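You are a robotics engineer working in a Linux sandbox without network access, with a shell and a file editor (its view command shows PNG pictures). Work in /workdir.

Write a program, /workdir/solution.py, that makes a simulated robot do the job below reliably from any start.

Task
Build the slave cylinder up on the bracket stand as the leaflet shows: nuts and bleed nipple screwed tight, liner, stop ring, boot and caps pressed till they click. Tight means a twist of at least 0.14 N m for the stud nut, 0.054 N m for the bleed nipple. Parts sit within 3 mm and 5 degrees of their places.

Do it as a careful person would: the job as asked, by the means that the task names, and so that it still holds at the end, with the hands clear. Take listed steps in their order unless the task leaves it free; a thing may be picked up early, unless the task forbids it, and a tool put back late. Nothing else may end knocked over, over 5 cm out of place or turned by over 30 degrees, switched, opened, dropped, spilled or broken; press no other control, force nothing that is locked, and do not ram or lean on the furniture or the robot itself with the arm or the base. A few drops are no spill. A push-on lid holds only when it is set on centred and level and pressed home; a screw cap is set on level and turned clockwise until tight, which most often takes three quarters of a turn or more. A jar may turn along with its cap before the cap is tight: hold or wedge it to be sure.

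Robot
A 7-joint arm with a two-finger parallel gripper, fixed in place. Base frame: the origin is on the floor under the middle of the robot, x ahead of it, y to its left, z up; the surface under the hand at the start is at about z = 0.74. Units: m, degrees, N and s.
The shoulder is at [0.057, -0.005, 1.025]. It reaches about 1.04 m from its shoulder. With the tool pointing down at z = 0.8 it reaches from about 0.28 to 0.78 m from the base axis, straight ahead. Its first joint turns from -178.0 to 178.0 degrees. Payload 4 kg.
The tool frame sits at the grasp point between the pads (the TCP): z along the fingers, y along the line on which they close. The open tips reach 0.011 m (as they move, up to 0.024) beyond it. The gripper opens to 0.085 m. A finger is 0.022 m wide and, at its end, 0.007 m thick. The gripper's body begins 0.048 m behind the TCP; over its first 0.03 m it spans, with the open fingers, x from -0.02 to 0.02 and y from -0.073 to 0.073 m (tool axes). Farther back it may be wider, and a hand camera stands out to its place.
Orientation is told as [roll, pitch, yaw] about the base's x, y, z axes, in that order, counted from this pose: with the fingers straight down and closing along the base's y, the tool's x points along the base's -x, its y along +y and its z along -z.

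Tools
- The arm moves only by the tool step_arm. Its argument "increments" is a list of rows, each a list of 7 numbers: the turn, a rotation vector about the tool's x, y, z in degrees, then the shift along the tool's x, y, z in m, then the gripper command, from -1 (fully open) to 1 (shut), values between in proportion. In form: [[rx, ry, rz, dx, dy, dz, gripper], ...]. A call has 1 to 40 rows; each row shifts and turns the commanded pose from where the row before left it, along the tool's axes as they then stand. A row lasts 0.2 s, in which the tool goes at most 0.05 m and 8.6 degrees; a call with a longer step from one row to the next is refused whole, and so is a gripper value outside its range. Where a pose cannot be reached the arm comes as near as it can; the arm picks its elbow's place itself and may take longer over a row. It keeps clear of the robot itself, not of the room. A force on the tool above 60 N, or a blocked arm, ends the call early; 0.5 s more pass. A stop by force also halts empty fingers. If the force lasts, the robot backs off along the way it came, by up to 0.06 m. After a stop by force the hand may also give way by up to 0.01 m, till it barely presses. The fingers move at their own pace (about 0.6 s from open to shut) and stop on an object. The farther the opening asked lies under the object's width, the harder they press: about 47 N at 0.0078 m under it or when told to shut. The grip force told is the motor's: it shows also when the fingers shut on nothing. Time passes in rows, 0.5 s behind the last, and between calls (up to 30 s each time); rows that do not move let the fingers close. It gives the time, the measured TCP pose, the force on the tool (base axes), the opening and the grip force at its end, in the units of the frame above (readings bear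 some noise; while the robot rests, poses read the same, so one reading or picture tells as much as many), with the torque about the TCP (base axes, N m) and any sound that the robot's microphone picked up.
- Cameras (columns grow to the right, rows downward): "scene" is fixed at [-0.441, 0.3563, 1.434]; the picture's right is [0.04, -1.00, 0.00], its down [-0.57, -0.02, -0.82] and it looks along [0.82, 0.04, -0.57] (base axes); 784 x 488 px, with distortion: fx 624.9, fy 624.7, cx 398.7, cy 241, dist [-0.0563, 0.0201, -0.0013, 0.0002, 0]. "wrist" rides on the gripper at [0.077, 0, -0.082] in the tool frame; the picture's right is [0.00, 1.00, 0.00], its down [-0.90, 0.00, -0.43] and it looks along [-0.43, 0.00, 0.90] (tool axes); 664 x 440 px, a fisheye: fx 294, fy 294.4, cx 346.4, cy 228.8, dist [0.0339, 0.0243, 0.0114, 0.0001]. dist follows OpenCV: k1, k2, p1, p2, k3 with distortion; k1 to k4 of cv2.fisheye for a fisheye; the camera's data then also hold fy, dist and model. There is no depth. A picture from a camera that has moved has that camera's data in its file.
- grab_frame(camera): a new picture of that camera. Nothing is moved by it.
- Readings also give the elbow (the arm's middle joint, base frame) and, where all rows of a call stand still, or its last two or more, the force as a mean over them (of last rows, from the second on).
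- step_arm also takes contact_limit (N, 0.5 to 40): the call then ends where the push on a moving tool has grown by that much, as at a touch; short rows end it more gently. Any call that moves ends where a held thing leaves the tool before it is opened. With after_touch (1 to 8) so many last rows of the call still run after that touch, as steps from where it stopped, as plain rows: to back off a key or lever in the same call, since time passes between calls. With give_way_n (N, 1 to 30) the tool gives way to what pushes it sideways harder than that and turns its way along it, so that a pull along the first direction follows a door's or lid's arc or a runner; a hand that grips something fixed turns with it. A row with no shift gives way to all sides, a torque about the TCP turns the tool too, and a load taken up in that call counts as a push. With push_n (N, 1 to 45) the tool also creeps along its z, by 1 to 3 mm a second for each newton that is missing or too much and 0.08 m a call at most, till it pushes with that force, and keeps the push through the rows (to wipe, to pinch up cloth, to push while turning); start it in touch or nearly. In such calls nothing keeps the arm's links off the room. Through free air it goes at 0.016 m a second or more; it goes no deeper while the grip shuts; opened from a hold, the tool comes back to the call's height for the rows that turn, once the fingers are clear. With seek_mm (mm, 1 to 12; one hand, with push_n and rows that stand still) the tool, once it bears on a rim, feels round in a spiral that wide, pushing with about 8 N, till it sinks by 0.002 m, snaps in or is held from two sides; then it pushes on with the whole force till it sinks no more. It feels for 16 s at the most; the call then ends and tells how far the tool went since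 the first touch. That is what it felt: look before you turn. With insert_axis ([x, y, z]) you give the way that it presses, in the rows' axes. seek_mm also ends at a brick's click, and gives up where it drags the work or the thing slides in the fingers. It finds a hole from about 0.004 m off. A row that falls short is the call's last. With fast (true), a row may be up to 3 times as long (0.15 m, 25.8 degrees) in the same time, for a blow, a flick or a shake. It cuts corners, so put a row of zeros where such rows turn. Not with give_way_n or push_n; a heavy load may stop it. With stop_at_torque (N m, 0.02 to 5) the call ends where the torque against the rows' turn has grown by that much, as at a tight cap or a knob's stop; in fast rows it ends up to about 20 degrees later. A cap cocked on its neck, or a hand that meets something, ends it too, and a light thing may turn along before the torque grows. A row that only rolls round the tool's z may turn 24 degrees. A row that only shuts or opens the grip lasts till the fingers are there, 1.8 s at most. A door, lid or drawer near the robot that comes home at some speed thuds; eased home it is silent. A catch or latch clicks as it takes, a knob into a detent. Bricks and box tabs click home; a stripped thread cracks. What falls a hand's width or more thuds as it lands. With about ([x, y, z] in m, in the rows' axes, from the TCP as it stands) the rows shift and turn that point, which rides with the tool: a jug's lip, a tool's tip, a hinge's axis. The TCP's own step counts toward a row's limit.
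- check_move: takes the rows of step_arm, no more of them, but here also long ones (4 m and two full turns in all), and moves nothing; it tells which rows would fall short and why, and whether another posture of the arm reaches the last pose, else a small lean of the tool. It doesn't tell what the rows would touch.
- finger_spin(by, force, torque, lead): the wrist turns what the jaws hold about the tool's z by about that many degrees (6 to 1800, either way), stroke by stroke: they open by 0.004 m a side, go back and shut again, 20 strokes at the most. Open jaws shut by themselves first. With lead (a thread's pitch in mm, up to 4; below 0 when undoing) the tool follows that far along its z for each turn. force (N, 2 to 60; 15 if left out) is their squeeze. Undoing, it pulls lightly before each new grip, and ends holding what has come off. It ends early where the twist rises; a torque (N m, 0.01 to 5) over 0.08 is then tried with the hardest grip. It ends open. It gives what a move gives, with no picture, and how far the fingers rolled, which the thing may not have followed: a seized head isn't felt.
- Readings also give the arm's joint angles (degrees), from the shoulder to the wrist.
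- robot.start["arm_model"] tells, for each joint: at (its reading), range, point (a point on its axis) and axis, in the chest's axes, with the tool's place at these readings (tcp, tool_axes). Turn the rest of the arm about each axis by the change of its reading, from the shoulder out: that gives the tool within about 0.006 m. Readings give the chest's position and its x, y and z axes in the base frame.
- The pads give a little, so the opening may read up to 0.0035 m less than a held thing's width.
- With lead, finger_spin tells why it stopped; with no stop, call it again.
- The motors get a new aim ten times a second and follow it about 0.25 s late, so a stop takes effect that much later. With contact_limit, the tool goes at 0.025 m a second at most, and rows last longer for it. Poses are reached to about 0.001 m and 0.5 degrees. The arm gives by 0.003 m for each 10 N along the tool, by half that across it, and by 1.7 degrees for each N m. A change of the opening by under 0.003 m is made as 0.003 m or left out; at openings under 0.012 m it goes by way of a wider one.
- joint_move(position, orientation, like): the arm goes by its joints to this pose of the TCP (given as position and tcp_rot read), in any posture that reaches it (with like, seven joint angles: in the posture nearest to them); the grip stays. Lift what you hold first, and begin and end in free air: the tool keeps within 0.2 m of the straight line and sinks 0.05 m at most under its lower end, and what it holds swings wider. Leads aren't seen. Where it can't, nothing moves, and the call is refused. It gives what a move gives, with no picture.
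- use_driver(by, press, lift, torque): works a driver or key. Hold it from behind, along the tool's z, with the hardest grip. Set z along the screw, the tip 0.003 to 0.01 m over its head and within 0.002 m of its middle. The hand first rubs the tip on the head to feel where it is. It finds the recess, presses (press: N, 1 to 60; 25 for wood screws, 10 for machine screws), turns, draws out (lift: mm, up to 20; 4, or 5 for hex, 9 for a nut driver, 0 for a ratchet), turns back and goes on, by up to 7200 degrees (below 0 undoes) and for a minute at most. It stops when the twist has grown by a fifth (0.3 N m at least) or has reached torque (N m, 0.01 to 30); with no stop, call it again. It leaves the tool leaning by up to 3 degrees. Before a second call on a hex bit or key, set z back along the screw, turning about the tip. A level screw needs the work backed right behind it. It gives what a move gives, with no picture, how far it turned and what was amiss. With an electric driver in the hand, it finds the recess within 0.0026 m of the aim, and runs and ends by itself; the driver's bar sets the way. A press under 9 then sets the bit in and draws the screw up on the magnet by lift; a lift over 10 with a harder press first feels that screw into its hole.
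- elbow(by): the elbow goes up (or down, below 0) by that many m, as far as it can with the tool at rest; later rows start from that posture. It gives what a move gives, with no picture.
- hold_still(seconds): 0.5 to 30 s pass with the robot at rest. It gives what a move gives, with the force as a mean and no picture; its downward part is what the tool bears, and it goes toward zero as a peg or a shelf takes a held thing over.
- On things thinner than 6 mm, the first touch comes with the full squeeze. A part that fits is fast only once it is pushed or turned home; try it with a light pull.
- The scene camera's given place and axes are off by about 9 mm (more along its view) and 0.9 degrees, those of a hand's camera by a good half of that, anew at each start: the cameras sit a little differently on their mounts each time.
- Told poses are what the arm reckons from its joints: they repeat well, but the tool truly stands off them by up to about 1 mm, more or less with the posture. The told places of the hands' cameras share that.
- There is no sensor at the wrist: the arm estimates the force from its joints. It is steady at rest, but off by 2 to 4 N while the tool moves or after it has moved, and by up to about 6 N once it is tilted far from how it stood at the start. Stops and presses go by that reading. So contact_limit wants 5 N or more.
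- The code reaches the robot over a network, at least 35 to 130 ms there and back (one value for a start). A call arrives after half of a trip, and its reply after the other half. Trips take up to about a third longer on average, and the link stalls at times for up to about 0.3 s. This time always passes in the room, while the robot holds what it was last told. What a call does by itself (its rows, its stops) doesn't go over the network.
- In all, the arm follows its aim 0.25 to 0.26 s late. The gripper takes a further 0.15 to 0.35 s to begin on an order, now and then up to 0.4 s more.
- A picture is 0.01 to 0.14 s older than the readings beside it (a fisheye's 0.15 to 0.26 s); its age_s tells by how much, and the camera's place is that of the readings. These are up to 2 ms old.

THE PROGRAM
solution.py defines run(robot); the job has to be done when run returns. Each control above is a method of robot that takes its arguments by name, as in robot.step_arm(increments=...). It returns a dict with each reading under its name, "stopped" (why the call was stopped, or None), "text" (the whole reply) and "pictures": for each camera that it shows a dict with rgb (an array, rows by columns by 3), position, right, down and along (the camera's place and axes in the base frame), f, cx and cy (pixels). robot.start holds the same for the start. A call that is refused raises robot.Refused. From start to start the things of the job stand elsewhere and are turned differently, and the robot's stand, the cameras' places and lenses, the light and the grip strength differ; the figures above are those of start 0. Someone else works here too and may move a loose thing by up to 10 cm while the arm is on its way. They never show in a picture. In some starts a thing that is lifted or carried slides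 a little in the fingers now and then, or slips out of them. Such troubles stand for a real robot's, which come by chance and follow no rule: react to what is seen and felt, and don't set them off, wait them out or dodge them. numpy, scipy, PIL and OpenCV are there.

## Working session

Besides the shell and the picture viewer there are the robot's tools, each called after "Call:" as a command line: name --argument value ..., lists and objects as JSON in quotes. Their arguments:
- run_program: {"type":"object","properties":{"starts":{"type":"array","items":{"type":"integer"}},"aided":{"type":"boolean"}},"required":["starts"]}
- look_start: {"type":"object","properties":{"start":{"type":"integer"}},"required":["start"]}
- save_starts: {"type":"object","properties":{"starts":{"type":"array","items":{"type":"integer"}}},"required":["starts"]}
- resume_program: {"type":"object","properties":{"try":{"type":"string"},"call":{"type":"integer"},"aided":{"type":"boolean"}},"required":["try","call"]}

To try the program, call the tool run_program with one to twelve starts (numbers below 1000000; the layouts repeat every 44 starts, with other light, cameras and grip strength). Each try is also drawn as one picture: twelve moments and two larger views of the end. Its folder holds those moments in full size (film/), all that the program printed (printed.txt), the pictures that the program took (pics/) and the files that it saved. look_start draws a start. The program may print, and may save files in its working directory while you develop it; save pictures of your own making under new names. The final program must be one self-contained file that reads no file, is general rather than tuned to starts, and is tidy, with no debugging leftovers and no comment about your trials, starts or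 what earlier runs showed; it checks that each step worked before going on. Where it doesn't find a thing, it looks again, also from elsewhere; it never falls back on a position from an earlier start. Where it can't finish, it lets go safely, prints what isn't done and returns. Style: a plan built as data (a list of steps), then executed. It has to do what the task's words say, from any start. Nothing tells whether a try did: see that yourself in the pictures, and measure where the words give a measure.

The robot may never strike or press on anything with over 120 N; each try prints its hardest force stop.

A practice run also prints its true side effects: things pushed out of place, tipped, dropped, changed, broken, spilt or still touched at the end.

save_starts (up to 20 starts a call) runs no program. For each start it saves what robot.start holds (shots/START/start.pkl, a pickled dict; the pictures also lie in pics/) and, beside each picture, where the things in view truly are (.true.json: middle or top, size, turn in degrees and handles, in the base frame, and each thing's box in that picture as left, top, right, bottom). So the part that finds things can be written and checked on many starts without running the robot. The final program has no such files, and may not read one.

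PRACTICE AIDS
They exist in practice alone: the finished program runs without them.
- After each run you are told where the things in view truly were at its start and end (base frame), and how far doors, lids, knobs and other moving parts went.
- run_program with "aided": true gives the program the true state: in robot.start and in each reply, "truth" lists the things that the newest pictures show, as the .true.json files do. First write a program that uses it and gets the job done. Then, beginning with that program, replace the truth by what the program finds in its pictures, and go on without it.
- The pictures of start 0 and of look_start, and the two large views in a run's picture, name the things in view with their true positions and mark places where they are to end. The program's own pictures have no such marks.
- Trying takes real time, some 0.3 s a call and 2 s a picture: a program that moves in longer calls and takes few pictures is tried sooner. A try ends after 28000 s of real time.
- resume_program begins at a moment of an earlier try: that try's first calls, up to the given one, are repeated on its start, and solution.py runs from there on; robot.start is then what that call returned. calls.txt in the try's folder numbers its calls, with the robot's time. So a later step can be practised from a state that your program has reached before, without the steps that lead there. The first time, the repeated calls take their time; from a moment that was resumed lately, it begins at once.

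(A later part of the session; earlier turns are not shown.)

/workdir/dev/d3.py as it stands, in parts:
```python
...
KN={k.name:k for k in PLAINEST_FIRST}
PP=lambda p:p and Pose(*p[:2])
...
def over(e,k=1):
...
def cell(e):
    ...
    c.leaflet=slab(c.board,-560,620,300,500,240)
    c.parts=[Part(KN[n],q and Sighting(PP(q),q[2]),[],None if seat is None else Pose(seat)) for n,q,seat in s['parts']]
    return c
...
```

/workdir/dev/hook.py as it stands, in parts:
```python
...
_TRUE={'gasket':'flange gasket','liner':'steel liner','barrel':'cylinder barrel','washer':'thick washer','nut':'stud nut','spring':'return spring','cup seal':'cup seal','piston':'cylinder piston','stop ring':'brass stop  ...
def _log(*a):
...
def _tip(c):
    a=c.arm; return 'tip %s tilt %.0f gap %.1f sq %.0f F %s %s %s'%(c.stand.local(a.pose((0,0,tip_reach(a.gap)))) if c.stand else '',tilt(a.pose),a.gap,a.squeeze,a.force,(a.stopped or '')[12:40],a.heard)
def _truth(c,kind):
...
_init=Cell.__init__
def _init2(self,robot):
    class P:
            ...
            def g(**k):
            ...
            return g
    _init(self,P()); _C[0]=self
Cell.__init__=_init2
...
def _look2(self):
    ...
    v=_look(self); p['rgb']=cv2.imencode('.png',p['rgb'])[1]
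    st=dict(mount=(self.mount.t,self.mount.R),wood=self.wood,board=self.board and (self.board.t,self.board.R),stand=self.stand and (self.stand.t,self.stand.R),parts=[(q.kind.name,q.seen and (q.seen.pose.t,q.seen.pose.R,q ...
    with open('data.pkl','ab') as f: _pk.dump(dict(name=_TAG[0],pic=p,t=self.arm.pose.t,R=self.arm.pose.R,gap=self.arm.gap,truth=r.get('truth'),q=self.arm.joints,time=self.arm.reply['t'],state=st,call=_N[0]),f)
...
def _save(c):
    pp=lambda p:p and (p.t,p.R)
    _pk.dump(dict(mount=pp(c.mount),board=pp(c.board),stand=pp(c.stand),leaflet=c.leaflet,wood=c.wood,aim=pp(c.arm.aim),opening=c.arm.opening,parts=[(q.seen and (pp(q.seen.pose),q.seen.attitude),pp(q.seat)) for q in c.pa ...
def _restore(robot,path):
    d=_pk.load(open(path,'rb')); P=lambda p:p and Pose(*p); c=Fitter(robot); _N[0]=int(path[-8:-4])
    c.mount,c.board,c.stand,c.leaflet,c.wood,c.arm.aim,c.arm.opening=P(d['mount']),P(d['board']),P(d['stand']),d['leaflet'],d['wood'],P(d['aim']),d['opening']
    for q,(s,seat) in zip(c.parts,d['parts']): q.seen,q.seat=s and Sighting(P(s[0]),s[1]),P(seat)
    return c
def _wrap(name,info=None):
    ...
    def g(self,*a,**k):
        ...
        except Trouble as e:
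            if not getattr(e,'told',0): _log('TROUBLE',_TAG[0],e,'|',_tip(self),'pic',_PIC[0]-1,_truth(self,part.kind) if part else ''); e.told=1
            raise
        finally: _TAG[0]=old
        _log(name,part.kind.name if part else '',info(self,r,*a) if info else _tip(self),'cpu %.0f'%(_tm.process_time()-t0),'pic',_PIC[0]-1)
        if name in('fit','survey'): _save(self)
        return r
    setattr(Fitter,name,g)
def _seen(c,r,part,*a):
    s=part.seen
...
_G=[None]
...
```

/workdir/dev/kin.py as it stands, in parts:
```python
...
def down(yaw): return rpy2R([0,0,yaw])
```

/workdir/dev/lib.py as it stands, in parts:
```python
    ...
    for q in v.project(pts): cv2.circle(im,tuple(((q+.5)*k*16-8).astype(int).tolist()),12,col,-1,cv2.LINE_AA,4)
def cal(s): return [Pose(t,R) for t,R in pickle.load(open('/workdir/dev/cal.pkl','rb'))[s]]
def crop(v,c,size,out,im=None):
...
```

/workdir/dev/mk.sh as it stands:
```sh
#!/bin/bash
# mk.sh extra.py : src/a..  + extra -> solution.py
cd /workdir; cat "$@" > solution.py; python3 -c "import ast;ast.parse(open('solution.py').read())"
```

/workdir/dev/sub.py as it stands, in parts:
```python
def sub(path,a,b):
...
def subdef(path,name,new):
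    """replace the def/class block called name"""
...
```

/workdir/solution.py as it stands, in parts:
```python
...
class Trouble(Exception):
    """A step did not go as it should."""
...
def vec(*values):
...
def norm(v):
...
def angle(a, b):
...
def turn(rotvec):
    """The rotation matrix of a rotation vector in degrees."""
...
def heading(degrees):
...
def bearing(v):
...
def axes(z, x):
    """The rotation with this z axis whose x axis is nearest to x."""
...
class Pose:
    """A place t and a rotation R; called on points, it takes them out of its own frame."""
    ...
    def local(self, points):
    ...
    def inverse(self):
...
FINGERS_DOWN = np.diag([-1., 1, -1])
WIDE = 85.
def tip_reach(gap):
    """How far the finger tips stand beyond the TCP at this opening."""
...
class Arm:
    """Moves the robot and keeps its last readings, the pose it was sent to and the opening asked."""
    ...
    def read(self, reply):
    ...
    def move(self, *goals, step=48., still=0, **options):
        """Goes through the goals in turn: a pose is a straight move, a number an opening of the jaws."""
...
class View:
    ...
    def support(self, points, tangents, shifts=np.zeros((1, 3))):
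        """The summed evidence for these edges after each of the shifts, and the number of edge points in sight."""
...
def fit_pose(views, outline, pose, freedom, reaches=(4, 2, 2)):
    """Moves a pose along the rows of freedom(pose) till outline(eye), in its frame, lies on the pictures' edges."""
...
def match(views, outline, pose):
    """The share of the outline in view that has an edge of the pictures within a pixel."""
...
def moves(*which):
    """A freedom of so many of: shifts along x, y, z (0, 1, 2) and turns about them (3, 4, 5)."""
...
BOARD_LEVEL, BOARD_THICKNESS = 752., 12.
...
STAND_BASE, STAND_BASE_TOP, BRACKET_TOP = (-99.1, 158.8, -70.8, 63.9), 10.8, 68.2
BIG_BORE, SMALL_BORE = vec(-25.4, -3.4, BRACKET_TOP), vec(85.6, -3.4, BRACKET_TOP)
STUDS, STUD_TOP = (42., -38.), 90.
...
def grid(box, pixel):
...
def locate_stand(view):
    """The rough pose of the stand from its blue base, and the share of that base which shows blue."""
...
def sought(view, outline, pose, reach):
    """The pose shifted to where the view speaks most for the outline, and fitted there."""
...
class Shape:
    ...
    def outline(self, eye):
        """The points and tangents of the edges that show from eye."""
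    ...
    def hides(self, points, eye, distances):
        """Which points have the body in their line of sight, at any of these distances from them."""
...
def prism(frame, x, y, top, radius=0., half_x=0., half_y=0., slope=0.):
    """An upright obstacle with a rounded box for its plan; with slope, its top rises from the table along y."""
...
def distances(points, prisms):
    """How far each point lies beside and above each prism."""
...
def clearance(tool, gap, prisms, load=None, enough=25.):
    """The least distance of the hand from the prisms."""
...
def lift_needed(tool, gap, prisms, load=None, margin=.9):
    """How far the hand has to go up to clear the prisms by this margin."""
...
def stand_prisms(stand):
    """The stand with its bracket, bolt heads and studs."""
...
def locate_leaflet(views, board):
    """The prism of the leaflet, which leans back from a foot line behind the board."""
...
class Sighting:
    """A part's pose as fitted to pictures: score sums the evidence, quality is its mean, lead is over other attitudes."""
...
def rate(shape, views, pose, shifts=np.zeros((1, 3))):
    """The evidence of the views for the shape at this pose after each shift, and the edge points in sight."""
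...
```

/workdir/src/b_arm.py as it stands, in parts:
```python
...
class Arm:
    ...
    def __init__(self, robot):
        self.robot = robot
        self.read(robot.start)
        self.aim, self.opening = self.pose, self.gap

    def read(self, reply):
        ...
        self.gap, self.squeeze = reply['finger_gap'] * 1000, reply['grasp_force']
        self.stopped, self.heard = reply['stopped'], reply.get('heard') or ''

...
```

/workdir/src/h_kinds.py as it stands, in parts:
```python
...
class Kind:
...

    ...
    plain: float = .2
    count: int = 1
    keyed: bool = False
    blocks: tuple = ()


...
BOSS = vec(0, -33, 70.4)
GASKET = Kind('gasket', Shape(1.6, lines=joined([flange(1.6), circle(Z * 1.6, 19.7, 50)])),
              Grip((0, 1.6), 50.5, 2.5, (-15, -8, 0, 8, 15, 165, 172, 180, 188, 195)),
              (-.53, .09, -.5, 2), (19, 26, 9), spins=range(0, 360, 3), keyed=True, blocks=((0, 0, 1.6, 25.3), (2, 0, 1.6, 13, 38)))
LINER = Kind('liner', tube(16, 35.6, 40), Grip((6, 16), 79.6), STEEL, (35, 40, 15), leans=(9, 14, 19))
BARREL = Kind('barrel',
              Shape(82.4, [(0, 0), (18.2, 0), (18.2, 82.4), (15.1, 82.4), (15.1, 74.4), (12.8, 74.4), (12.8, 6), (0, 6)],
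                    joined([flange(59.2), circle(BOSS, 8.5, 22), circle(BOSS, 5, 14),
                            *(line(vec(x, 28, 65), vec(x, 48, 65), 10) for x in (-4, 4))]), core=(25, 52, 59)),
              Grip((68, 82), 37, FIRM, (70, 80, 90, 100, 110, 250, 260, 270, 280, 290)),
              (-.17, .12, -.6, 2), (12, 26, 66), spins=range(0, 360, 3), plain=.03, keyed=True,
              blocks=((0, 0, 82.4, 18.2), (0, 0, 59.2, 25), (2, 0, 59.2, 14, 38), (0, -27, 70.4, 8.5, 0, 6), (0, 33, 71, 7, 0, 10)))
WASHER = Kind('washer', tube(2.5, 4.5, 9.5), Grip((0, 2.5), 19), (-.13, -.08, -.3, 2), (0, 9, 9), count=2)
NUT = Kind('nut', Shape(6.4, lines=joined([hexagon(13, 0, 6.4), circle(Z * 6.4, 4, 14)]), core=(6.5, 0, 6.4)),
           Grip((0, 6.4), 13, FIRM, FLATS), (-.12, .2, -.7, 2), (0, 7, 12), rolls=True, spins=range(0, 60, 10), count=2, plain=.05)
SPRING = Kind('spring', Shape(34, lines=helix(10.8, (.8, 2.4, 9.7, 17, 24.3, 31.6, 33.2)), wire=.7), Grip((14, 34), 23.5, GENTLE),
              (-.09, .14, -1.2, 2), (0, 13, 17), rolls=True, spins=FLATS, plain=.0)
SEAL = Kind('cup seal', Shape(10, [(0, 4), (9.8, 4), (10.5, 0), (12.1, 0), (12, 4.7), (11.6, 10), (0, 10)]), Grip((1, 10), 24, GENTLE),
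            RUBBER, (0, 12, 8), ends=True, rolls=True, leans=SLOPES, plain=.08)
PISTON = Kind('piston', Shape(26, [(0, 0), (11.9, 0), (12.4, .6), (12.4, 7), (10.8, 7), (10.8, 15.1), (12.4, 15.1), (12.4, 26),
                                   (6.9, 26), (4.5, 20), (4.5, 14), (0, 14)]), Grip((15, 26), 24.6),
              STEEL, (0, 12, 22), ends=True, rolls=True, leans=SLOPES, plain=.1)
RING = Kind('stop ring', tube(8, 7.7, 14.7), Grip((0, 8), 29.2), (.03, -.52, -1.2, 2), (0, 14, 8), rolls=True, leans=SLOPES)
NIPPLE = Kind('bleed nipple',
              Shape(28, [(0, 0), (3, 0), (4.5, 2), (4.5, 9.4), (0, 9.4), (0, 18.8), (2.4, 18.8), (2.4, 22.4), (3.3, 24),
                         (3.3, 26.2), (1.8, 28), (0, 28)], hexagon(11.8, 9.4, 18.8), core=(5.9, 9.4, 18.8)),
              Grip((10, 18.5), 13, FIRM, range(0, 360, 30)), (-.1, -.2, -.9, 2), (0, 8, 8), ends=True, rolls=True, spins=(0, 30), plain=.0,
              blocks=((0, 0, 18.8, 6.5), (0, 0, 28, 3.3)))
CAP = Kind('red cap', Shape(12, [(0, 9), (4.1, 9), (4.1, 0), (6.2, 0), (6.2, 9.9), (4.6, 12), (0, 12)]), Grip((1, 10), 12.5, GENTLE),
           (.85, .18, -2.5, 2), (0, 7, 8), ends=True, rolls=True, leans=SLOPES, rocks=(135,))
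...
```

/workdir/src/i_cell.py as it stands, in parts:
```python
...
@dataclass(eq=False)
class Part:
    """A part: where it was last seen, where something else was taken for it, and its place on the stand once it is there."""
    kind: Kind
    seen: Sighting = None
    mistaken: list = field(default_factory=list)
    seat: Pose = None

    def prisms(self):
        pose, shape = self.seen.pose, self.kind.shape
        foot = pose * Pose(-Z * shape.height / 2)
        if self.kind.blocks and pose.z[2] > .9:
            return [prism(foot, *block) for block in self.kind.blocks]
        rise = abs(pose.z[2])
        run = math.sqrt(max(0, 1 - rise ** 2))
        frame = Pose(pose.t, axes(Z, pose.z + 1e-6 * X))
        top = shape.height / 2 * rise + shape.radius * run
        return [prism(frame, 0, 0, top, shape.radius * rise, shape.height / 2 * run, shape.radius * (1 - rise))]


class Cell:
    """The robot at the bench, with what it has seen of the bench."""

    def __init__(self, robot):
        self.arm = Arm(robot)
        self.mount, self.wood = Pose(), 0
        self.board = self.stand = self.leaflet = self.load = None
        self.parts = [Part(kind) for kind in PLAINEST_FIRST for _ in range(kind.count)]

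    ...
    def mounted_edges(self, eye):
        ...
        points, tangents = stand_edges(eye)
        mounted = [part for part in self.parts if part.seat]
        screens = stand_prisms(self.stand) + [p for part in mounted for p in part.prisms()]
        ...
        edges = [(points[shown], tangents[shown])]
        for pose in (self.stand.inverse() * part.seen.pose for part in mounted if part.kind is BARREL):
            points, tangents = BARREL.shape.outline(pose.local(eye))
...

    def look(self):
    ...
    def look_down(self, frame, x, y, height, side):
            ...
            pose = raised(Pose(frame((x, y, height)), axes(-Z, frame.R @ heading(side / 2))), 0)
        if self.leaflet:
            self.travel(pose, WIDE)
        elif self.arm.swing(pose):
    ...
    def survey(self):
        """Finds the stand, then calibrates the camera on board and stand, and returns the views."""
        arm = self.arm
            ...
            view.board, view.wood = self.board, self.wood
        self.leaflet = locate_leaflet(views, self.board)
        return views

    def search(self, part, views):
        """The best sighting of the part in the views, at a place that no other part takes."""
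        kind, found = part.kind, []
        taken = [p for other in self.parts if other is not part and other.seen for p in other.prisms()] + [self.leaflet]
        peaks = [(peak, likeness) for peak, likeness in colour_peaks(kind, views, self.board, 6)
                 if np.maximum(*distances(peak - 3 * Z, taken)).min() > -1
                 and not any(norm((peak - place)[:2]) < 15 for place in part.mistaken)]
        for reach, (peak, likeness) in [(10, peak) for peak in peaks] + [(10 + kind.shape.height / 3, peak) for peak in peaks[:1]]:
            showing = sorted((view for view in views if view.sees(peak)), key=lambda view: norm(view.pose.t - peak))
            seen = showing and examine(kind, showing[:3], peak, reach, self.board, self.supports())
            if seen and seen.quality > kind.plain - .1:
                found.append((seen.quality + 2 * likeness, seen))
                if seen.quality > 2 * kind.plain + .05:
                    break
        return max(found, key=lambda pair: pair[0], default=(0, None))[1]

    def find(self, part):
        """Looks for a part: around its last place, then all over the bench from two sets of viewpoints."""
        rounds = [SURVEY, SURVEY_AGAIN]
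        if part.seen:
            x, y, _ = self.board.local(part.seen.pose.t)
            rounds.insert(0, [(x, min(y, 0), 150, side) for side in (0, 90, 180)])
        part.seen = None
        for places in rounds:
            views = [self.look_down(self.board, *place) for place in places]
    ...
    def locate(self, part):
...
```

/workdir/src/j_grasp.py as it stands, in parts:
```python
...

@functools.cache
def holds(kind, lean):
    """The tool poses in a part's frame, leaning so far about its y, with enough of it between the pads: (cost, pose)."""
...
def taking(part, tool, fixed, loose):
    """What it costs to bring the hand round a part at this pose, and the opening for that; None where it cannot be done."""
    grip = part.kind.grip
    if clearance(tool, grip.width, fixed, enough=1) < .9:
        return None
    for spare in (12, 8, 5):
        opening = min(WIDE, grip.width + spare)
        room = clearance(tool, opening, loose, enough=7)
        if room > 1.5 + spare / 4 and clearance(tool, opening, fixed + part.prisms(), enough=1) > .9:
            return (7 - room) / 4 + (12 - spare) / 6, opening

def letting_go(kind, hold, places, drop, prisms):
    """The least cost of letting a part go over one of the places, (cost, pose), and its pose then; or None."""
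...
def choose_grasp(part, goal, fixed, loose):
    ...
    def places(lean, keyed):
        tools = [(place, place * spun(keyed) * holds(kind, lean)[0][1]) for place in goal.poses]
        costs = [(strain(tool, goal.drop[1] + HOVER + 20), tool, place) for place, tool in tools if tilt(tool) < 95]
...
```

```bash
cd /workdir; cp -r src /tmp/src_bak1; python3 - <<'E'
import sys; sys.path.insert(0,'dev')
from sub import *
# ---- kinds
sub('src/h_kinds.py',"    count: int = 1\n","")
sub('src/h_kinds.py',"(0, 9, 9), count=2)","(0, 9, 9))")
sub('src/h_kinds.py'," count=2, plain=.05"," plain=.05")
# ---- cell
subdef('src/i_cell.py','Part','''
class Part:
    """The part for a step: where it was last seen, where something else was taken for it, and whether it is fitted."""
    step: 'Step'
    seen: Sighting = None
    mistaken: list = field(default_factory=list)
    fitted: bool = False

    @property
    def kind(self):
        return self.step.kind

    def prisms(self):
        pose, shape = self.seen.pose, self.kind.shape
        foot = pose * Pose(-Z * shape.height / 2)
        if self.kind.blocks and pose.z[2] > .9:
            return [prism(foot, *block) for block in self.kind.blocks]
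        rise = abs(pose.z[2])
        run = math.sqrt(max(0, 1 - rise ** 2))
        frame = Pose(pose.t, axes(Z, pose.z + 1e-6 * X))
        top = shape.height / 2 * rise + shape.radius * run
        return [prism(frame, 0, 0, top, shape.radius * rise, shape.height / 2 * run, shape.radius * (1 - rise))]
''')
sub('src/i_cell.py',"    def __init__(self, robot):\n        self.arm = Arm(robot)","    def __init__(self, robot, plan):\n        self.arm = Arm(robot)")
sub('src/i_cell.py',"[Part(kind) for kind in PLAINEST_FIRST for _ in range(kind.count)]","[Part(step) for step in plan]")
sub('src/i_cell.py',"mounted = [part for part in self.parts if part.seat]","mounted = [part for part in self.parts if part.fitted]")
sub('src/i_cell.py',"""        if self.leaflet:
            self.travel(pose, WIDE)""","""        if self.leaflet:
            self.travel(pose, WIDE if self.load is None else None)""")
sub('src/i_cell.py','''"""Finds the stand, then calibrates the camera on board and stand, and returns the views."""''','''"""Finds the stand, calibrates the camera on board and stand, and looks for all parts."""''')
sub('src/i_cell.py',"""        self.leaflet = locate_leaflet(views, self.board)
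        return views
""","""        self.leaflet = locate_leaflet(views, self.board)
        for part in sorted(self.parts, key=lambda part: PLAINEST_FIRST.index(part.kind)):
            part.seen = self.search(part, views)

    def move_stand(self, stand):
        for part in self.parts:
            if part.fitted:
                part.seen.pose = stand * self.stand.inverse() * part.seen.pose
        self.stand = stand

    def gauge(self, view):
        \"\"\"Refits the stand, with all that is on it, to a view. False if it is not where it was.\"\"\"
        stand = fit_pose([view], self.mounted_edges, self.stand, moves(0, 1, 2, 5), (6, 3, 2, 2))
        there = match([view], self.mounted_edges, stand) > .31 and abs(stand.t[2] - self.board.t[2]) < 3
        if there:
            self.move_stand(stand)
        return there

    def find_stand(self):
        \"\"\"Looks for the stand anew from high above.\"\"\"
        for side in (0, 180, 90, -90):
            view = self.look_down(self.stand, 30, -60, 280, side)
            stand = sought(view, self.mounted_edges, locate_stand(view)[0], 15)
            if match([view], self.mounted_edges, stand) > .4:
                return self.move_stand(stand + Z * (self.board.t[2] - stand.t[2]))
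        raise Trouble('the stand is not to be seen')
""")
sub('src/i_cell.py',"for pose in (self.stand.inverse() * part.seen.pose for part in mounted if part.kind is BARREL):","for pose in (self.stand.inverse() * part.seen.pose for part in mounted if part.kind is BARREL):")
# ---- grasp
sub('src/j_grasp.py','''    grip = part.kind.grip
    if clearance(tool, grip.width, fixed, enough=1) < .9:
        return None''','''    grip = part.kind.grip
    grazing = tool + Z * 1.4 * (part.kind.shape.height < 3)
    if clearance(grazing, grip.width, fixed, enough=1) < .9:
        return None''')
sub('src/j_grasp.py',"clearance(tool, opening, fixed + part.prisms(), enough=1) > .9","clearance(grazing, opening, fixed + part.prisms(), enough=1) > .9")
sub('src/j_grasp.py','''def letting_go(''','''def reachable(goal, hold):
    """The poses of a goal that the arm can bring a part to with this hold, cheapest first: (cost, pose)."""
    tools = [(place, place * hold) for place in goal.poses]
    costs = [(strain(tool, goal.drop[1] + HOVER + 20), tool, place) for place, tool in tools if tilt(tool) < 95]
    return sorted(((cost + (tilt(tool) / 35) ** 2 + 2 * max(0, -tool.x[2]), place) for cost, tool, place in costs if cost is not None),
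                  key=lambda pair: pair[0])


def letting_go(''')
s=open('src/j_grasp.py').read(); i=s.index("        tools = [(place, place * spun(keyed)"); j=s.index("    @functools.cache\n    def release")
open('src/j_grasp.py','w').write(s[:i]+"        return reachable(goal, spun(keyed) * holds(kind, lean)[0][1])\n\n"+s[j:])
E
cat > src/k_work.py <<'E'
# ---------------------------------------------------------------- handling the parts

class Handler(Cell):
    """The robot as it takes parts up and sets them down."""

    held = None

    def lower(self, goal, step=1.):
        """Goes slowly to a pose till something is in the way; tells how far short of it the hand stays."""
        arm = self.arm
        for _ in range(3):
            before = arm.pose.t
            if arm.move(goal, step=step, contact_limit=5):
                return 0
            if 'force' not in arm.stopped and self.held:
                raise Trouble(f'a move was stopped: {arm.stopped}')
            if norm(arm.pose.t - before) < 1:
                break
        return norm(goal.t - arm.pose.t)

    def holding(self):
        return self.arm.squeeze > 1.2 and -8 < self.arm.gap - self.held.kind.grip.width < 2.5

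    def grasp_for(self, part, goal):
        loose = [other for other in self.parts if other.seen and not other.fitted and other is not part]
        return choose_grasp(part, goal, self.prisms(part, *loose), [p for other in loose for p in other.prisms()] + [self.leaflet])

    def way_out(self, part):
        """The shift that brings a part out from under the flange of a loose barrel; none if it is not under it."""
        hull = part.seen.pose(part.kind.shape.hull)
        eaves = [p for other in self.parts if other.kind is BARREL and other is not part and other.seen and not other.fitted
                 for p in other.prisms()]
        if not eaves or np.maximum(*distances(hull, eaves)).min() > 1:
            return Z * 0
        shifts = (heading(way) * far for far in range(4, 60, 4) for way in range(0, 360, 30))
        return next((shift for shift in shifts if distances(hull + shift, eaves)[0].min() > 4), Z * 0)

    def take(self, part, grasp):
        """Hovers over a part, looks once more from there, grips it and lifts it."""
        kind, pose = part.kind, part.seen.pose
        rise = Z * (lift_needed(pose * grasp.hold, kind.grip.width - 4, part.prisms()) + HOVER)
        self.travel(pose * grasp.hold + rise, grasp.opening)
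        view = self.look()
        pose = fit_pose([view], kind.shape.outline, pose, moves(0, 1, 5))
        score, count = rate(kind.shape, [view], pose)
        if score[0] < (kind.plain - .1) * count or norm(pose.t - part.seen.pose.t) > 3:
            raise Trouble(f'the {kind.name} is no longer where it was')
        tool, aside = pose * grasp.hold, self.way_out(part)
        self.go(tool + rise)
        if self.lower(tool, 2) > 1.5:
            raise Trouble(f'something is in the way of the {kind.name}')
        self.held, self.hold, self.load = part, grasp.hold, grasp.hold.local(kind.shape.hull[::3])
        self.go(max(0, kind.grip.width - kind.grip.squeeze), still=1)
        if not self.holding():
            raise Trouble(f'the {kind.name} is not gripped')
        part.seen = None
        self.go(tool + Z * 10, tool + (Z * 10 + aside), tool + (rise + aside), step=15)

    def hover(self, pose):
        """Carries the held part to above this pose, clear of everything, and returns how far above."""
        rise = lift_needed(pose * self.hold, self.arm.gap, self.prisms(), self.load) + 10
        self.travel(pose * self.hold + Z * rise)
        if not self.holding():
            raise Trouble(f'the {self.held.kind.name} slipped out')
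        return rise

    def let_go(self):
        """Opens the jaws and draws them up and off the part."""
        arm, part = self.arm, self.held
        part.seen = Sighting(arm.aim * self.hold.inverse(), 'standing')
        self.held = self.load = None
        self.go(min(WIDE, part.kind.grip.width + 6))
        self.go(arm.aim + Z * (lift_needed(arm.aim, part.kind.grip.width - 4, part.prisms()) + 8), step=15)

    def spare_places(self, part, attitude):
        """A goal on the free stretch of the board before the stand, where the part stands upright or lies on its side."""
        shape, prisms = part.kind.shape, stand_prisms(self.stand)
        prisms += [p for other in self.parts if other.seen and other is not part for p in other.prisms()]
        spots = [self.board((x, y, 0)) for y in (-140, -175) for x in (150, 90, 30, -30)]
        spot = max(spots, key=lambda place: min(70, distances(place, prisms)[0].min()))
        tipped = np.eye(3) if attitude == 'standing' else turn(Y * 90)
        height = -(shape.hull @ tipped[2]).min()
        rolls = (0,) if attitude == 'standing' else (0, 180)
        return Goal([Pose(spot + Z * height, turn(Z * a) @ tipped) * spun(roll) for a in range(0, 360, 20) for roll in rolls], (.2, 2))

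    def set_down(self, pose):
        """Sets the held part down on the board."""
        part, tool = self.held, pose * self.hold
        self.hover(pose)
        self.lower(tool)
        self.let_go()
        part.seen.attitude = 'standing' if abs(pose.z[2]) > .9 else 'lying'

    def lay_anew(self, part):
        """Takes a part and sets it down again, upright if that can be done and else on its side."""
        for attitude in ('standing', 'lying'):
            grasp = self.grasp_for(part, self.spare_places(part, attitude))
            if grasp:
                self.take(part, grasp)
                return self.set_down(grasp.release)
        raise Trouble(f'the {part.kind.name} cannot be gripped where it is')

    def free_hand(self):
        """After a mishap: sets down what the hand still holds, and lifts the hand clear."""
        arm, part = self.arm, self.held
        arm.aim = arm.pose
        if part and self.holding():
            rise = lift_needed(arm.aim, arm.gap, self.prisms(part), self.load) + 10
            if not arm.move(arm.aim + Z * rise, step=4, contact_limit=12):
                return self.let_go()
            for attitude in ('standing', 'lying'):
                goal = self.spare_places(part, attitude)
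                found = letting_go(part.kind, self.hold, reachable(goal, self.hold), goal.drop, self.prisms(part))
                if found:
                    return self.set_down(found[1])
        if part:
            part.seen = part.seen or Sighting(Pose((*arm.pose.t[:2], BOARD_LEVEL + part.kind.shape.height / 2)), 'standing')
        self.held = self.load = None
        self.go(min(WIDE, arm.gap + 6))
        self.go(arm.aim + Z * (lift_needed(arm.aim, arm.gap, self.prisms(), margin=10) + 5), step=15)


# ---------------------------------------------------------------- fitting the parts

class Fitter(Handler):
    """The robot as it sets the parts in, fastens them and checks them."""

    def fitted(self, kind):
        return next((part for part in self.parts if part.kind is kind and part.fitted), None)

    def seat(self, part):
        """The pose in which a part is to end: on the stand, moved as far as the guiding part is off its own seat."""
        guide = self.fitted(part.step.guide)
        frame = Pose(guide.seen.pose.t, self.fitted(BARREL).seen.pose.R) * guide.step.seat.inverse() if guide else self.stand
        return frame * part.step.seat

    def take_bearings(self, part, view):
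        """Refits the stand and the part's guide to a view. False if the stand had to be looked for anew."""
        if not self.gauge(view):
            self.find_stand()
            return False
        guide = self.fitted(part.step.guide)
        if guide:
            freedom = moves(0, 1, 5) if guide.kind.keyed else moves(0, 1)
            guide.seen.pose = fit_pose([view], guide.kind.shape.outline, guide.seen.pose, freedom, (3, 2, 2))
        return True

    def work_in(self, goal, slack):
        """Lowers the held part; where it bears on a rim, feels round for the opening. Tells how far short it stays."""
        arm = self.arm
        short = self.lower(goal)
        for _ in range(3):
            if short <= slack:
                break
            arm.move(still=5, push_n=5, seek_mm=3, insert_axis=(-Z @ arm.aim.R).tolist())
            arm.aim = arm.pose
            short = arm.pose.t[2] - goal.t[2]
        return short

    def set_in(self, part, release):
        """Carries the held part over its seat, lowers it till it is guided, and lets go."""
        release = self.seat(part).inverse() * release
        for _ in range(3):
            rise = self.hover(self.seat(part) * release)
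            if self.take_bearings(part, self.look()):
                break
        else:
            raise Trouble('the stand is not to be made out')
        tool, slack = self.seat(part) * release * self.hold, part.step.drop[1] + .7 - release.t[2]
        self.go(tool + Z * (rise - 6), still=3)
        if self.work_in(tool, slack) > slack or not self.holding():
            raise Trouble(f'the {part.kind.name} does not go in')
        self.let_go()

    def bring(self, part):
        """Takes a part from where it rests to its seat, by way of the board if it has to be turned over."""
        for _ in range(4):
            self.locate(part)
            grasp = self.grasp_for(part, Goal([self.seat(part) * spun(spin) for spin in part.step.spins], part.step.drop))
            if grasp:
                self.take(part, grasp)
                return self.set_in(part, grasp.release)
            self.lay_anew(part)
        raise Trouble(f'the {part.kind.name} cannot be brought upright')

    def upright(self, place, gap, spins, *without):
        """The easiest pose with the fingers straight down and their tips at a place, closing at one of these turns on the stand."""
        prisms, options = self.prisms(*without), []
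        for spin in spins:
            tool = Pose(place + Z * tip_reach(gap), self.stand.R @ turn(Z * spin) @ FINGERS_DOWN)
            cost = strain(tool, 30)
            if cost is not None and clearance(tool + Z, gap, prisms, enough=1) > 0:
                options.append((cost + angle(tool.x, self.arm.aim.x) / 180, tool))
        if not options:
            raise Trouble('there is no room for the hand')
        return min(options, key=lambda option: option[0])[1]

    def push(self, tool, height, gap, most):
        """Comes down on a pose from this height with the finger tips, and pushes harder till there is a click,
        the push is the most allowed or the pose is passed. Tells whether it clicked and how far short it ended."""
        arm = self.arm
        self.travel(tool + Z * height, gap)
        resting, clicked = arm.force, False
        self.lower(tool)
        for _ in range(35):
            push, short = arm.force - resting, arm.pose.t[2] - tool.t[2]
            if arm.heard or push[2] > most or short < .5:
                break
            aside = push[:2] - np.clip(push[:2], -2, 2)
            arm.move(arm.aim + vec(*.15 * aside, -2), still=1)
        clicked = bool(arm.heard)
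        self.go(tool + Z * height)
        return clicked, short

    def press(self, part, gap):
        """Presses a part home with the finger tips this far apart, till it clicks."""
        top = self.seat(part).t + Z * part.kind.shape.height / 2
        tool = self.upright(top, gap, range(0, 360, 15), part)
        if not self.push(tool + -Z * 6, part.step.drop[1] + 20, gap, 50)[0]:
            raise Trouble(f'the {part.kind.name} does not click')

    def sink(self, part):
        """Makes sure with the finger tips that a part has gone down the bore, and helps it if it sticks in the mouth."""
        barrel = self.fitted(BARREL)
        mouth = barrel.seen.pose.t + Z * (BARREL.shape.height / 2 - 4)
        tool = self.upright(mouth, 0, range(0, 360, 15), *self.parts)
        if self.push(tool, part.kind.shape.height + 12, 0, 12)[1] > 1.5:
            raise Trouble(f'the {part.kind.name} sticks in the bore')

    def screw(self, part, stroke, tips, travel, pitch, torque):
        """Runs a part down its thread in strokes about its axis, then tightens it."""
        arm, grip = self.arm, part.kind.grip
        shut, wide = grip.width - 4, grip.width + 6
        foot = self.seat(part).t - Z * part.kind.shape.height / 2
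        first = bearing(part.step.seat.t - SMALL_BORE) + stroke / 2
        start = self.upright(foot + Z * (tips + travel), grip.width, (first, first + 180), part)
        self.travel(start + Z * 14, wide)
        if self.lower(start) > 2:
            raise Trouble(f'something is in the way of the {part.kind.name}')
        strokes = travel / pitch * 6
        for done in range(0, math.ceil(strokes) + 20, 5):
            levels = [start + -Z * travel * min(1, (done + k) / strokes) for k in range(5)]
            self.go(*(goal for level in levels for goal in (wide, level, shut, level * spun(stroke))))
            if arm.gap < grip.width - 2.5:
                raise Trouble(f'the {part.kind.name} is not on its thread')
            if done + 5 > strokes - 6:
                self.go(wide, levels[-1] * spun(stroke / 2 - 15))
                arm.read(arm.robot.finger_spin(by=30, lead=pitch, torque=torque))
                arm.aim, arm.opening = arm.pose, arm.gap
                if 'torque' in (arm.stopped or ''):
                    return self.go(wide, arm.aim + Z * 25)
        raise Trouble(f'the {part.kind.name} does not get tight')

    def height_over_seat(self, part):
        """Looks at a part's seat, and tells how far above it the part shows best and how well."""
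        shape, barrel, found = part.kind.shape, self.fitted(BARREL), []
        for _ in range(2):
            top = self.seat(part).t + Z * shape.height / 2
            self.travel(self.viewpoint(top, None, 45, past=[part, barrel][:1 + bool(part.step.guide)]), WIDE)
            view = self.look()
            if self.take_bearings(part, view):
                break
        eye = view.pose.t
        known = self.stand(self.mounted_edges(self.stand.local(eye))[0])
        for height, spin in itertools.product(range(-2, 16), (0,) if part.kind.keyed else part.kind.spins):
            pose = self.seat(part) * spun(spin) + Z * height
            points, tangents = shape.outline(pose.local(eye))
            points, tangents = pose(points), tangents @ pose.R.T
            telling = (norm(points[:, None] - known).min(1) > 2.5) & (self.stand.local(points)[:, 2] > BRACKET_TOP - 3)
            if barrel:
                telling &= ~BARREL.shape.hides(barrel.seen.pose.local(points), barrel.seen.pose.local(eye), np.arange(1, 80, 3.))
            scores, count = view.support(points[telling], tangents[telling], grid((-.5, .6, -.5, .6), .5).reshape(-1, 3))
            found.append((scores.max() / max(count, 25) - abs(height) / 100, height))
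        return max(found)[::-1]

    def check(self, part):
        """Makes sure by eye that a part is down on its seat."""
        height, quality = self.height_over_seat(part)
        if height > 3 or quality < .1:
            raise Trouble(f'the {part.kind.name} is not seen on its seat')

    def fit(self, part):
        """Does a part's step. After a mishap it frees the hand, looks again and goes on from what it finds."""
        set_in = False
        for attempt in range(8):
            try:
                if attempt:
                    self.free_hand()
                    set_in = set_in and self.height_over_seat(part)[1] > .1
                if not set_in:
                    self.bring(part)
                    set_in = True
                part.seen.pose = self.seat(part) + Z * min(8, part.step.drop[1])
                for finish in part.step.finish:
                    finish(self, part)
                part.seen.pose, part.fitted = self.seat(part), True
                return
            except Trouble as trouble:
                print(f'Mishap: {trouble}.')
        raise Trouble(f'the {part.kind.name} could not be fitted')


E
cat > src/l_plan.py <<'E'
# ---------------------------------------------------------------- the plan

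@dataclass
class Step:
    """Fitting a part.

    place: where its foot ends, in the stand's frame. drop: how far above that it may be let go, at least and at most.
    finish: what fastens and checks it. guide: the fitted part that it goes in or on. spins: the turns about its axis that will do.
    """
    kind: Kind
    place: tuple
    drop: tuple
    finish: tuple
    guide: Kind = None
    spins: tuple = range(0, 360, 15)

    @property
    def seat(self):
        return Pose(vec(*self.place) + Z * self.kind.shape.height / 2)


def bore(height, x=0., y=0.):
    return SMALL_BORE[0] + x, SMALL_BORE[1] + y, height


def clicked(gap):
    return functools.partial(Fitter.press, gap=gap)


def screwed(**how):
    return functools.partial(Fitter.screw, **how)


SEEN, SUNK = Fitter.check, Fitter.sink
NUT_TIGHT = screwed(stroke=60, tips=1.6, travel=6.6, pitch=1.25, torque=.2)
NIPPLE_TIGHT = screwed(stroke=44, tips=11.5, travel=3.2, pitch=1, torque=.11)

PLAN = [
    Step(GASKET, bore(BRACKET_TOP), (.5, 9), [SEEN], spins=(0,)),
    Step(LINER, (*BIG_BORE[:2], 52.2), (1, 8), [clicked(65), SEEN]),
    Step(BARREL, bore(17.2), (-.5, 1.5), [SEEN], spins=(0,)),
    *(Step(WASHER, bore(76.4, x), (.3, 8), [SEEN]) for x in STUDS),
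    *(Step(NUT, bore(78.9, x), (6, 8), [NUT_TIGHT, SEEN], spins=(30, 210)) for x in STUDS),
    Step(SPRING, bore(23.2), (35, 72), [SUNK], BARREL),
    Step(SEAL, bore(57), (25, 41), [SUNK], BARREL),
    Step(PISTON, bore(66.6), (1, 29), [SUNK, SEEN], BARREL),
    Step(RING, bore(95), (.5, 4), [clicked(0), SEEN], BARREL),
    Step(NIPPLE, bore(78.6, y=BOSS[1]), (3, 8), [NIPPLE_TIGHT, SEEN], BARREL),
    Step(CAP, bore(98, y=BOSS[1]), (2, 8), [clicked(0), SEEN], NIPPLE),
    Step(ROD, bore(79), (1, 8), [SEEN], BARREL),
    Step(BOOT, bore(91.8), (2, 9), [clicked(10.5), SEEN], ROD),
    Step(TIP, bore(142.4), (4, 11), [clicked(0), SEEN], ROD),
]


def run(robot):
    fitter = Fitter(robot, PLAN)
    try:
        fitter.survey()
        for part in fitter.parts:
            fitter.fit(part)
    except Trouble as trouble:
        print(f'Stopped: {trouble}.')
    if fitter.leaflet:
        fitter.free_hand()
    left = [part.kind.name for part in fitter.parts if not part.fitted]
    print('Not fitted: ' + ', '.join(left) if left else 'The slave cylinder is built.')
E
python3 - <<'E'
import sys; sys.path.insert(0,'/workdir/dev')
from sub import *
s=open('/workdir/dev/hook.py').read()
s=s.replace("def _init2(self,robot):","def _init2(self,robot,plan):").replace("_init(self,P())","_init(self,P(),plan)")
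s=s.replace("q.seat and q.seat.t) for q in self.parts],hold=_G[0] and (_G[0][0].kind.name,_G[0][1].hold.t,_G[0][1].hold.R))","q.fitted) for q in self.parts],hold=self.held and (self.held.kind.name,self.hold.t,self.hold.R))")
s=s.replace("pp(q.seat)) for","q.fitted) for").replace("c=Fitter(robot);","c=Fitter(robot,PLAN);").replace("q.seen,q.seat=s and Sighting(P(s[0]),s[1]),P(seat)","q.seen,q.fitted=s and Sighting(P(s[0]),s[1]),seat")
i=s.index("def _seen(")
s=s[:i]+'''def _near(c,part,p):
    T=[t for t in (getattr(c,'truth',None) or []) if t['name']==_TRUE[part.kind.name]]
    if not T: return None,''
    t=min(T,key=lambda t:norm(vec(*t['centre'])*1000-p)); return vec(*t['centre'])*1000-p,t['tilt']
def _seen(c,r,part,*a):
    s=part.seen
    return '%s %s %s tilt %.0f q %.2f lead %.0f err %s %s'%(r,s.attitude,c.stand.local(s.pose.t),angle(s.pose.z,Z),s.quality,s.lead,*_near(c,part,s.pose.t)) if s else 'none'
def _inhand(c):
    if not c.held: return ''
    exp=c.arm.pose*c.hold.inverse(); d,t=_near(c,c.held,exp.t)
    if d is None: return 'INHAND ?'
    d=d-exp.R@{'gasket':vec(0,0,0),'barrel':vec(2,3,0)}.get(c.held.kind.name,Z*0)
    return 'INHAND %s tilt %s/%.0f%s'%(d@c.arm.pose.R,t,angle(exp.z,Z),' SLID' if norm(d)>2.8 or abs(t-angle(exp.z,Z))>4 else '')
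def _gr(c,g,part,goal):
    return 'cost %.1f tilt %.0f->%.0f open %.0f drop %.1f'%(g.cost,tilt(part.seen.pose*g.hold),tilt(g.release*g.hold),g.opening,g.release.t[2]-goal.poses[0].t[2]) if g else None
for _n,_i in dict(survey=lambda *a:'',find=_seen,inspect=_seen,grasp_for=_gr,take=None,set_in=None,set_down=None,press=None,screw=None,sink=None,check=lambda *a:'',fit=lambda *a:'',free_hand=None,find_stand=lambda c,*a:c.board.local(c.stand.t),lay_anew=lambda *a:'',locate=lambda *a:'',bring=lambda *a:'',
    height_over_seat=lambda c,r,p:'dz %d q %.2f true %s %s'%(*r,*_near(c,p,c.seat(p).t)),push=lambda c,r,*a:'%s short %.1f'%r,
    work_in=lambda c,r,*a:'short %.1f '%r+_tip(c),lower=lambda c,r,*a:'short %.1f '%r+_tip(c),take_bearings=lambda c,r,p,v:'%s stand %s match %.2f seat %s %s'%(r,c.board.local(c.stand.t),match([v],c.mounted_edges,c.stand),c.stand.local(c.seat(p).t)-p.step.seat.t,_inhand(c))).items():
    if hasattr(Fitter,_n): _wrap(_n,_i)
SEEN,SUNK=Fitter.check,Fitter.sink
for _s in PLAN: _s.finish=[functools.partial(getattr(Fitter,x.func.__name__),**x.keywords) if hasattr(x,'func') else getattr(Fitter,x.__name__) for x in _s.finish]
def _part(f,kind): return [p for p in f.parts if p.kind is kind][0]
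'''
s=s.replace("    setattr(Fitter,name,g)","    g.__name__=name; setattr(Fitter,name,g)")
s=s.replace("_truth(self,part.kind) if part else ''","_truth(self,part.kind) if part and self.stand else ''")
s=s.replace("        _log(name,part","        if name not in('locate','bring','check'): _log(name,part")
open('/workdir/dev/hook.py','w').write(s)
sub('dev/d3.py',"c.parts=[Part(KN[n],q and Sighting(PP(q),q[2]),[],None if seat is None else Pose(seat)) for n,q,seat in s['parts']]","c.parts=[Part(st,q and Sighting(PP(q),q[2]),[],seat) for st,(n,q,seat) in zip(PLAN,s['parts'])]")
E
cat dev/fake.py; cat dev/t_dry.py; dev/mk.sh src/*.py dev/hook.py; python3 -c "
import runpy; runpy.run_path('solution.py')"; python3 -m pyflakes solution.py 2>&1 | head
```

```text
from lib import *
class FakeRobot:
    """kinematic stand-in for dry runs of the planner"""
    class Refused(Exception): pass
    def __init__(s,start):
        s.start=pickle.load(open(f'/workdir/shots/{start}/start.pkl','rb')); a=Arm(s); s.p=a.pose; s.gap=a.gap; s.t=0; s.q=a.joints; s.hold=0
    def rep(s):
        return {'position':list(s.p.t/1000),'tcp_rot':list(Rotation.from_matrix(s.p.R@FINGERS_DOWN).as_euler('xyz',degrees=True)),'joint angles':list(s.q),'ft_force':[0,0,0],'finger_gap':max(s.gap,s.hold)/1000,'grasp_force':0,'stopped':None,'t':s.t}
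    def step_arm(s,increments,**k):
        assert len(increments)<=40
        for r in increments:
            assert norm(vec(*r[3:6]))<=.05 and (norm(vec(*r[:3]))<=8.6 or (norm(vec(*r[:2],*r[3:6]))==0 and abs(r[2])<=24)),r
            s.p=s.p*Pose(vec(*r[3:6])*1000,turn(r[:3])); s.gap=(1-r[6])*42.5; s.t+=.2
        s.t+=.6; return s.rep()
    def joint_move(s,position,orientation,like):
        s.p=Pose(vec(*position)*1000,Rotation.from_euler('xyz',orientation,degrees=True).as_matrix()@FINGERS_DOWN); s.q=vec(*like); s.t+=3; return s.rep()
from fake import *
for s in (17,32,15,12):
    V,b,st,D,mk=survey_views(s); c=Cell(FakeRobot(s)); c.board,c.stand,c.leaflet=b,st,locate_leaflet(V,b); t=time.time()
    for p in c.parts: p.seen=c.search(p,V)
    print(s,'search',round(time.time()-t,1),[p.kind.name for p in c.parts if not p.seen]); t=time.time()
    for p in c.parts:
        if not p.seen: continue
        P=p.seen.pose; a=unit(P.z*(1,1,0)+1e-3*c.board.x); r=f'  {p.kind.name:12s}'
        for sd in [a+Z,-a+Z,np.cross(a,Z)+.3*Z]:
            t=time.time(); g=c.viewpoint(P.t,sd,40,past=[p]); t1=time.time()
            try: c.travel(g,WIDE)
            except Trouble as e: r+=' '+str(e)
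            r+=f'| d{norm(g.t-P.t):4.0f} tilt{angle(g.z,-Z):3.0f} off{angle(g(CAMERA)-P.t,sd):3.0f} {t1-t:.1f} {time.time()-t1:.1f}'
        if s==17 or 'way' in r: print(r)
python3.13: No module named pyflakes
```

```bash
cd /workdir; python3 - <<'E'
import sys; sys.path.insert(0,'dev')
from sub import *
sub('src/b_arm.py',"        self.robot = robot\n","        self.robot, self.clicked = robot, False\n")
sub('src/b_arm.py',"        self.stopped, self.heard = reply['stopped'], reply.get('heard') or ''","        self.stopped = reply['stopped'] or ''\n        self.clicked |= any(sound in (reply.get('heard') or '') for sound in ('snap', 'click'))")
sub('src/k_work.py',"(arm.stopped or '')","arm.stopped")
subdef('src/k_work.py','push','''
    def push(self, tool, height, gap, most):
        """Comes down to a pose from this height, and pushes harder till something clicks or the push is the most
        allowed. Tells how far short of the pose that ends."""
        arm = self.arm
        self.travel(tool + Z * height, gap)
        resting = arm.force
        short = self.lower(tool)
        for _ in range(35):
            push, short = arm.force - resting, arm.pose.t[2] - tool.t[2]
            if arm.clicked or push[2] > most or short < 1:
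                break
            aside = push[:2] - np.clip(push[:2], -2, 2)
            arm.move(arm.aim + vec(*.15 * aside, -2), still=1)
        self.go(tool + Z * height)
        return short
''')
subdef('src/k_work.py','press','''
    def press(self, part, gap):
        """Presses a part home with the finger tips this far apart, till it clicks."""
        top = self.seat(part).t + Z * part.kind.shape.height / 2
        if not self.arm.clicked:
            self.push(self.upright(top, gap, range(0, 360, 15), part) + -Z * 20, part.step.drop[1] + 30, gap, 50)
        if not self.arm.clicked:
            raise Trouble(f'the {part.kind.name} does not click')
''')
sub('src/k_work.py',"self.push(tool, part.kind.shape.height + 12, 0, 12)[1] > 1.5","self.push(tool, part.kind.shape.height + 12, 0, 12) > 2")
sub('src/k_work.py',"        part.seen = None\n        self.go(tool + Z * 10,","        part.seen, self.arm.clicked = None, False\n        self.go(tool + Z * 10,")
subdef('src/k_work.py','fit','''
    def is_set_in(self, part):
        return norm((part.seen.pose.t - self.seat(part).t)[:2]) < 30 and self.height_over_seat(part)[1] > .1

    def fit(self, part):
        """Does a part's step. After a mishap it frees the hand, looks again and goes on from what it finds."""
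        finishes = []
        for attempt in range(8):
            try:
                if attempt:
                    self.free_hand()
                if not (attempt and part.seen and self.is_set_in(part)):
                    self.bring(part)
                    finishes = []
                part.seen.pose = self.seat(part) + Z * min(8, part.step.drop[1])
                finishes = finishes or list(part.step.finish)
                while finishes:
                    finishes[0](self, part)
                    del finishes[0]
                part.seen.pose, part.fitted = self.seat(part), True
                return
            except Trouble as trouble:
                print(f'Mishap: {trouble}.')
        raise Trouble(f'the {part.kind.name} could not be fitted')
''')
sub('dev/hook.py',"push=lambda c,r,*a:'%s short %.1f'%r","push=lambda c,r,*a:'%s short %.1f F %s'%(c.arm.clicked,r,c.arm.force)")
sub('dev/hook.py',"(a.stopped or '')[12:40],a.heard)","(a.stopped or '')[12:40],'')")
E
cat > dev/soft.py <<'E'
def _soft(self,part): self.height_over_seat(part)
for _s in PLAN: _s.finish=[_soft if x is Fitter.check else x for x in _s.finish]
E
dev/mk.sh src/*.py dev/hook.py dev/soft.py
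```

```text
(no output)
```

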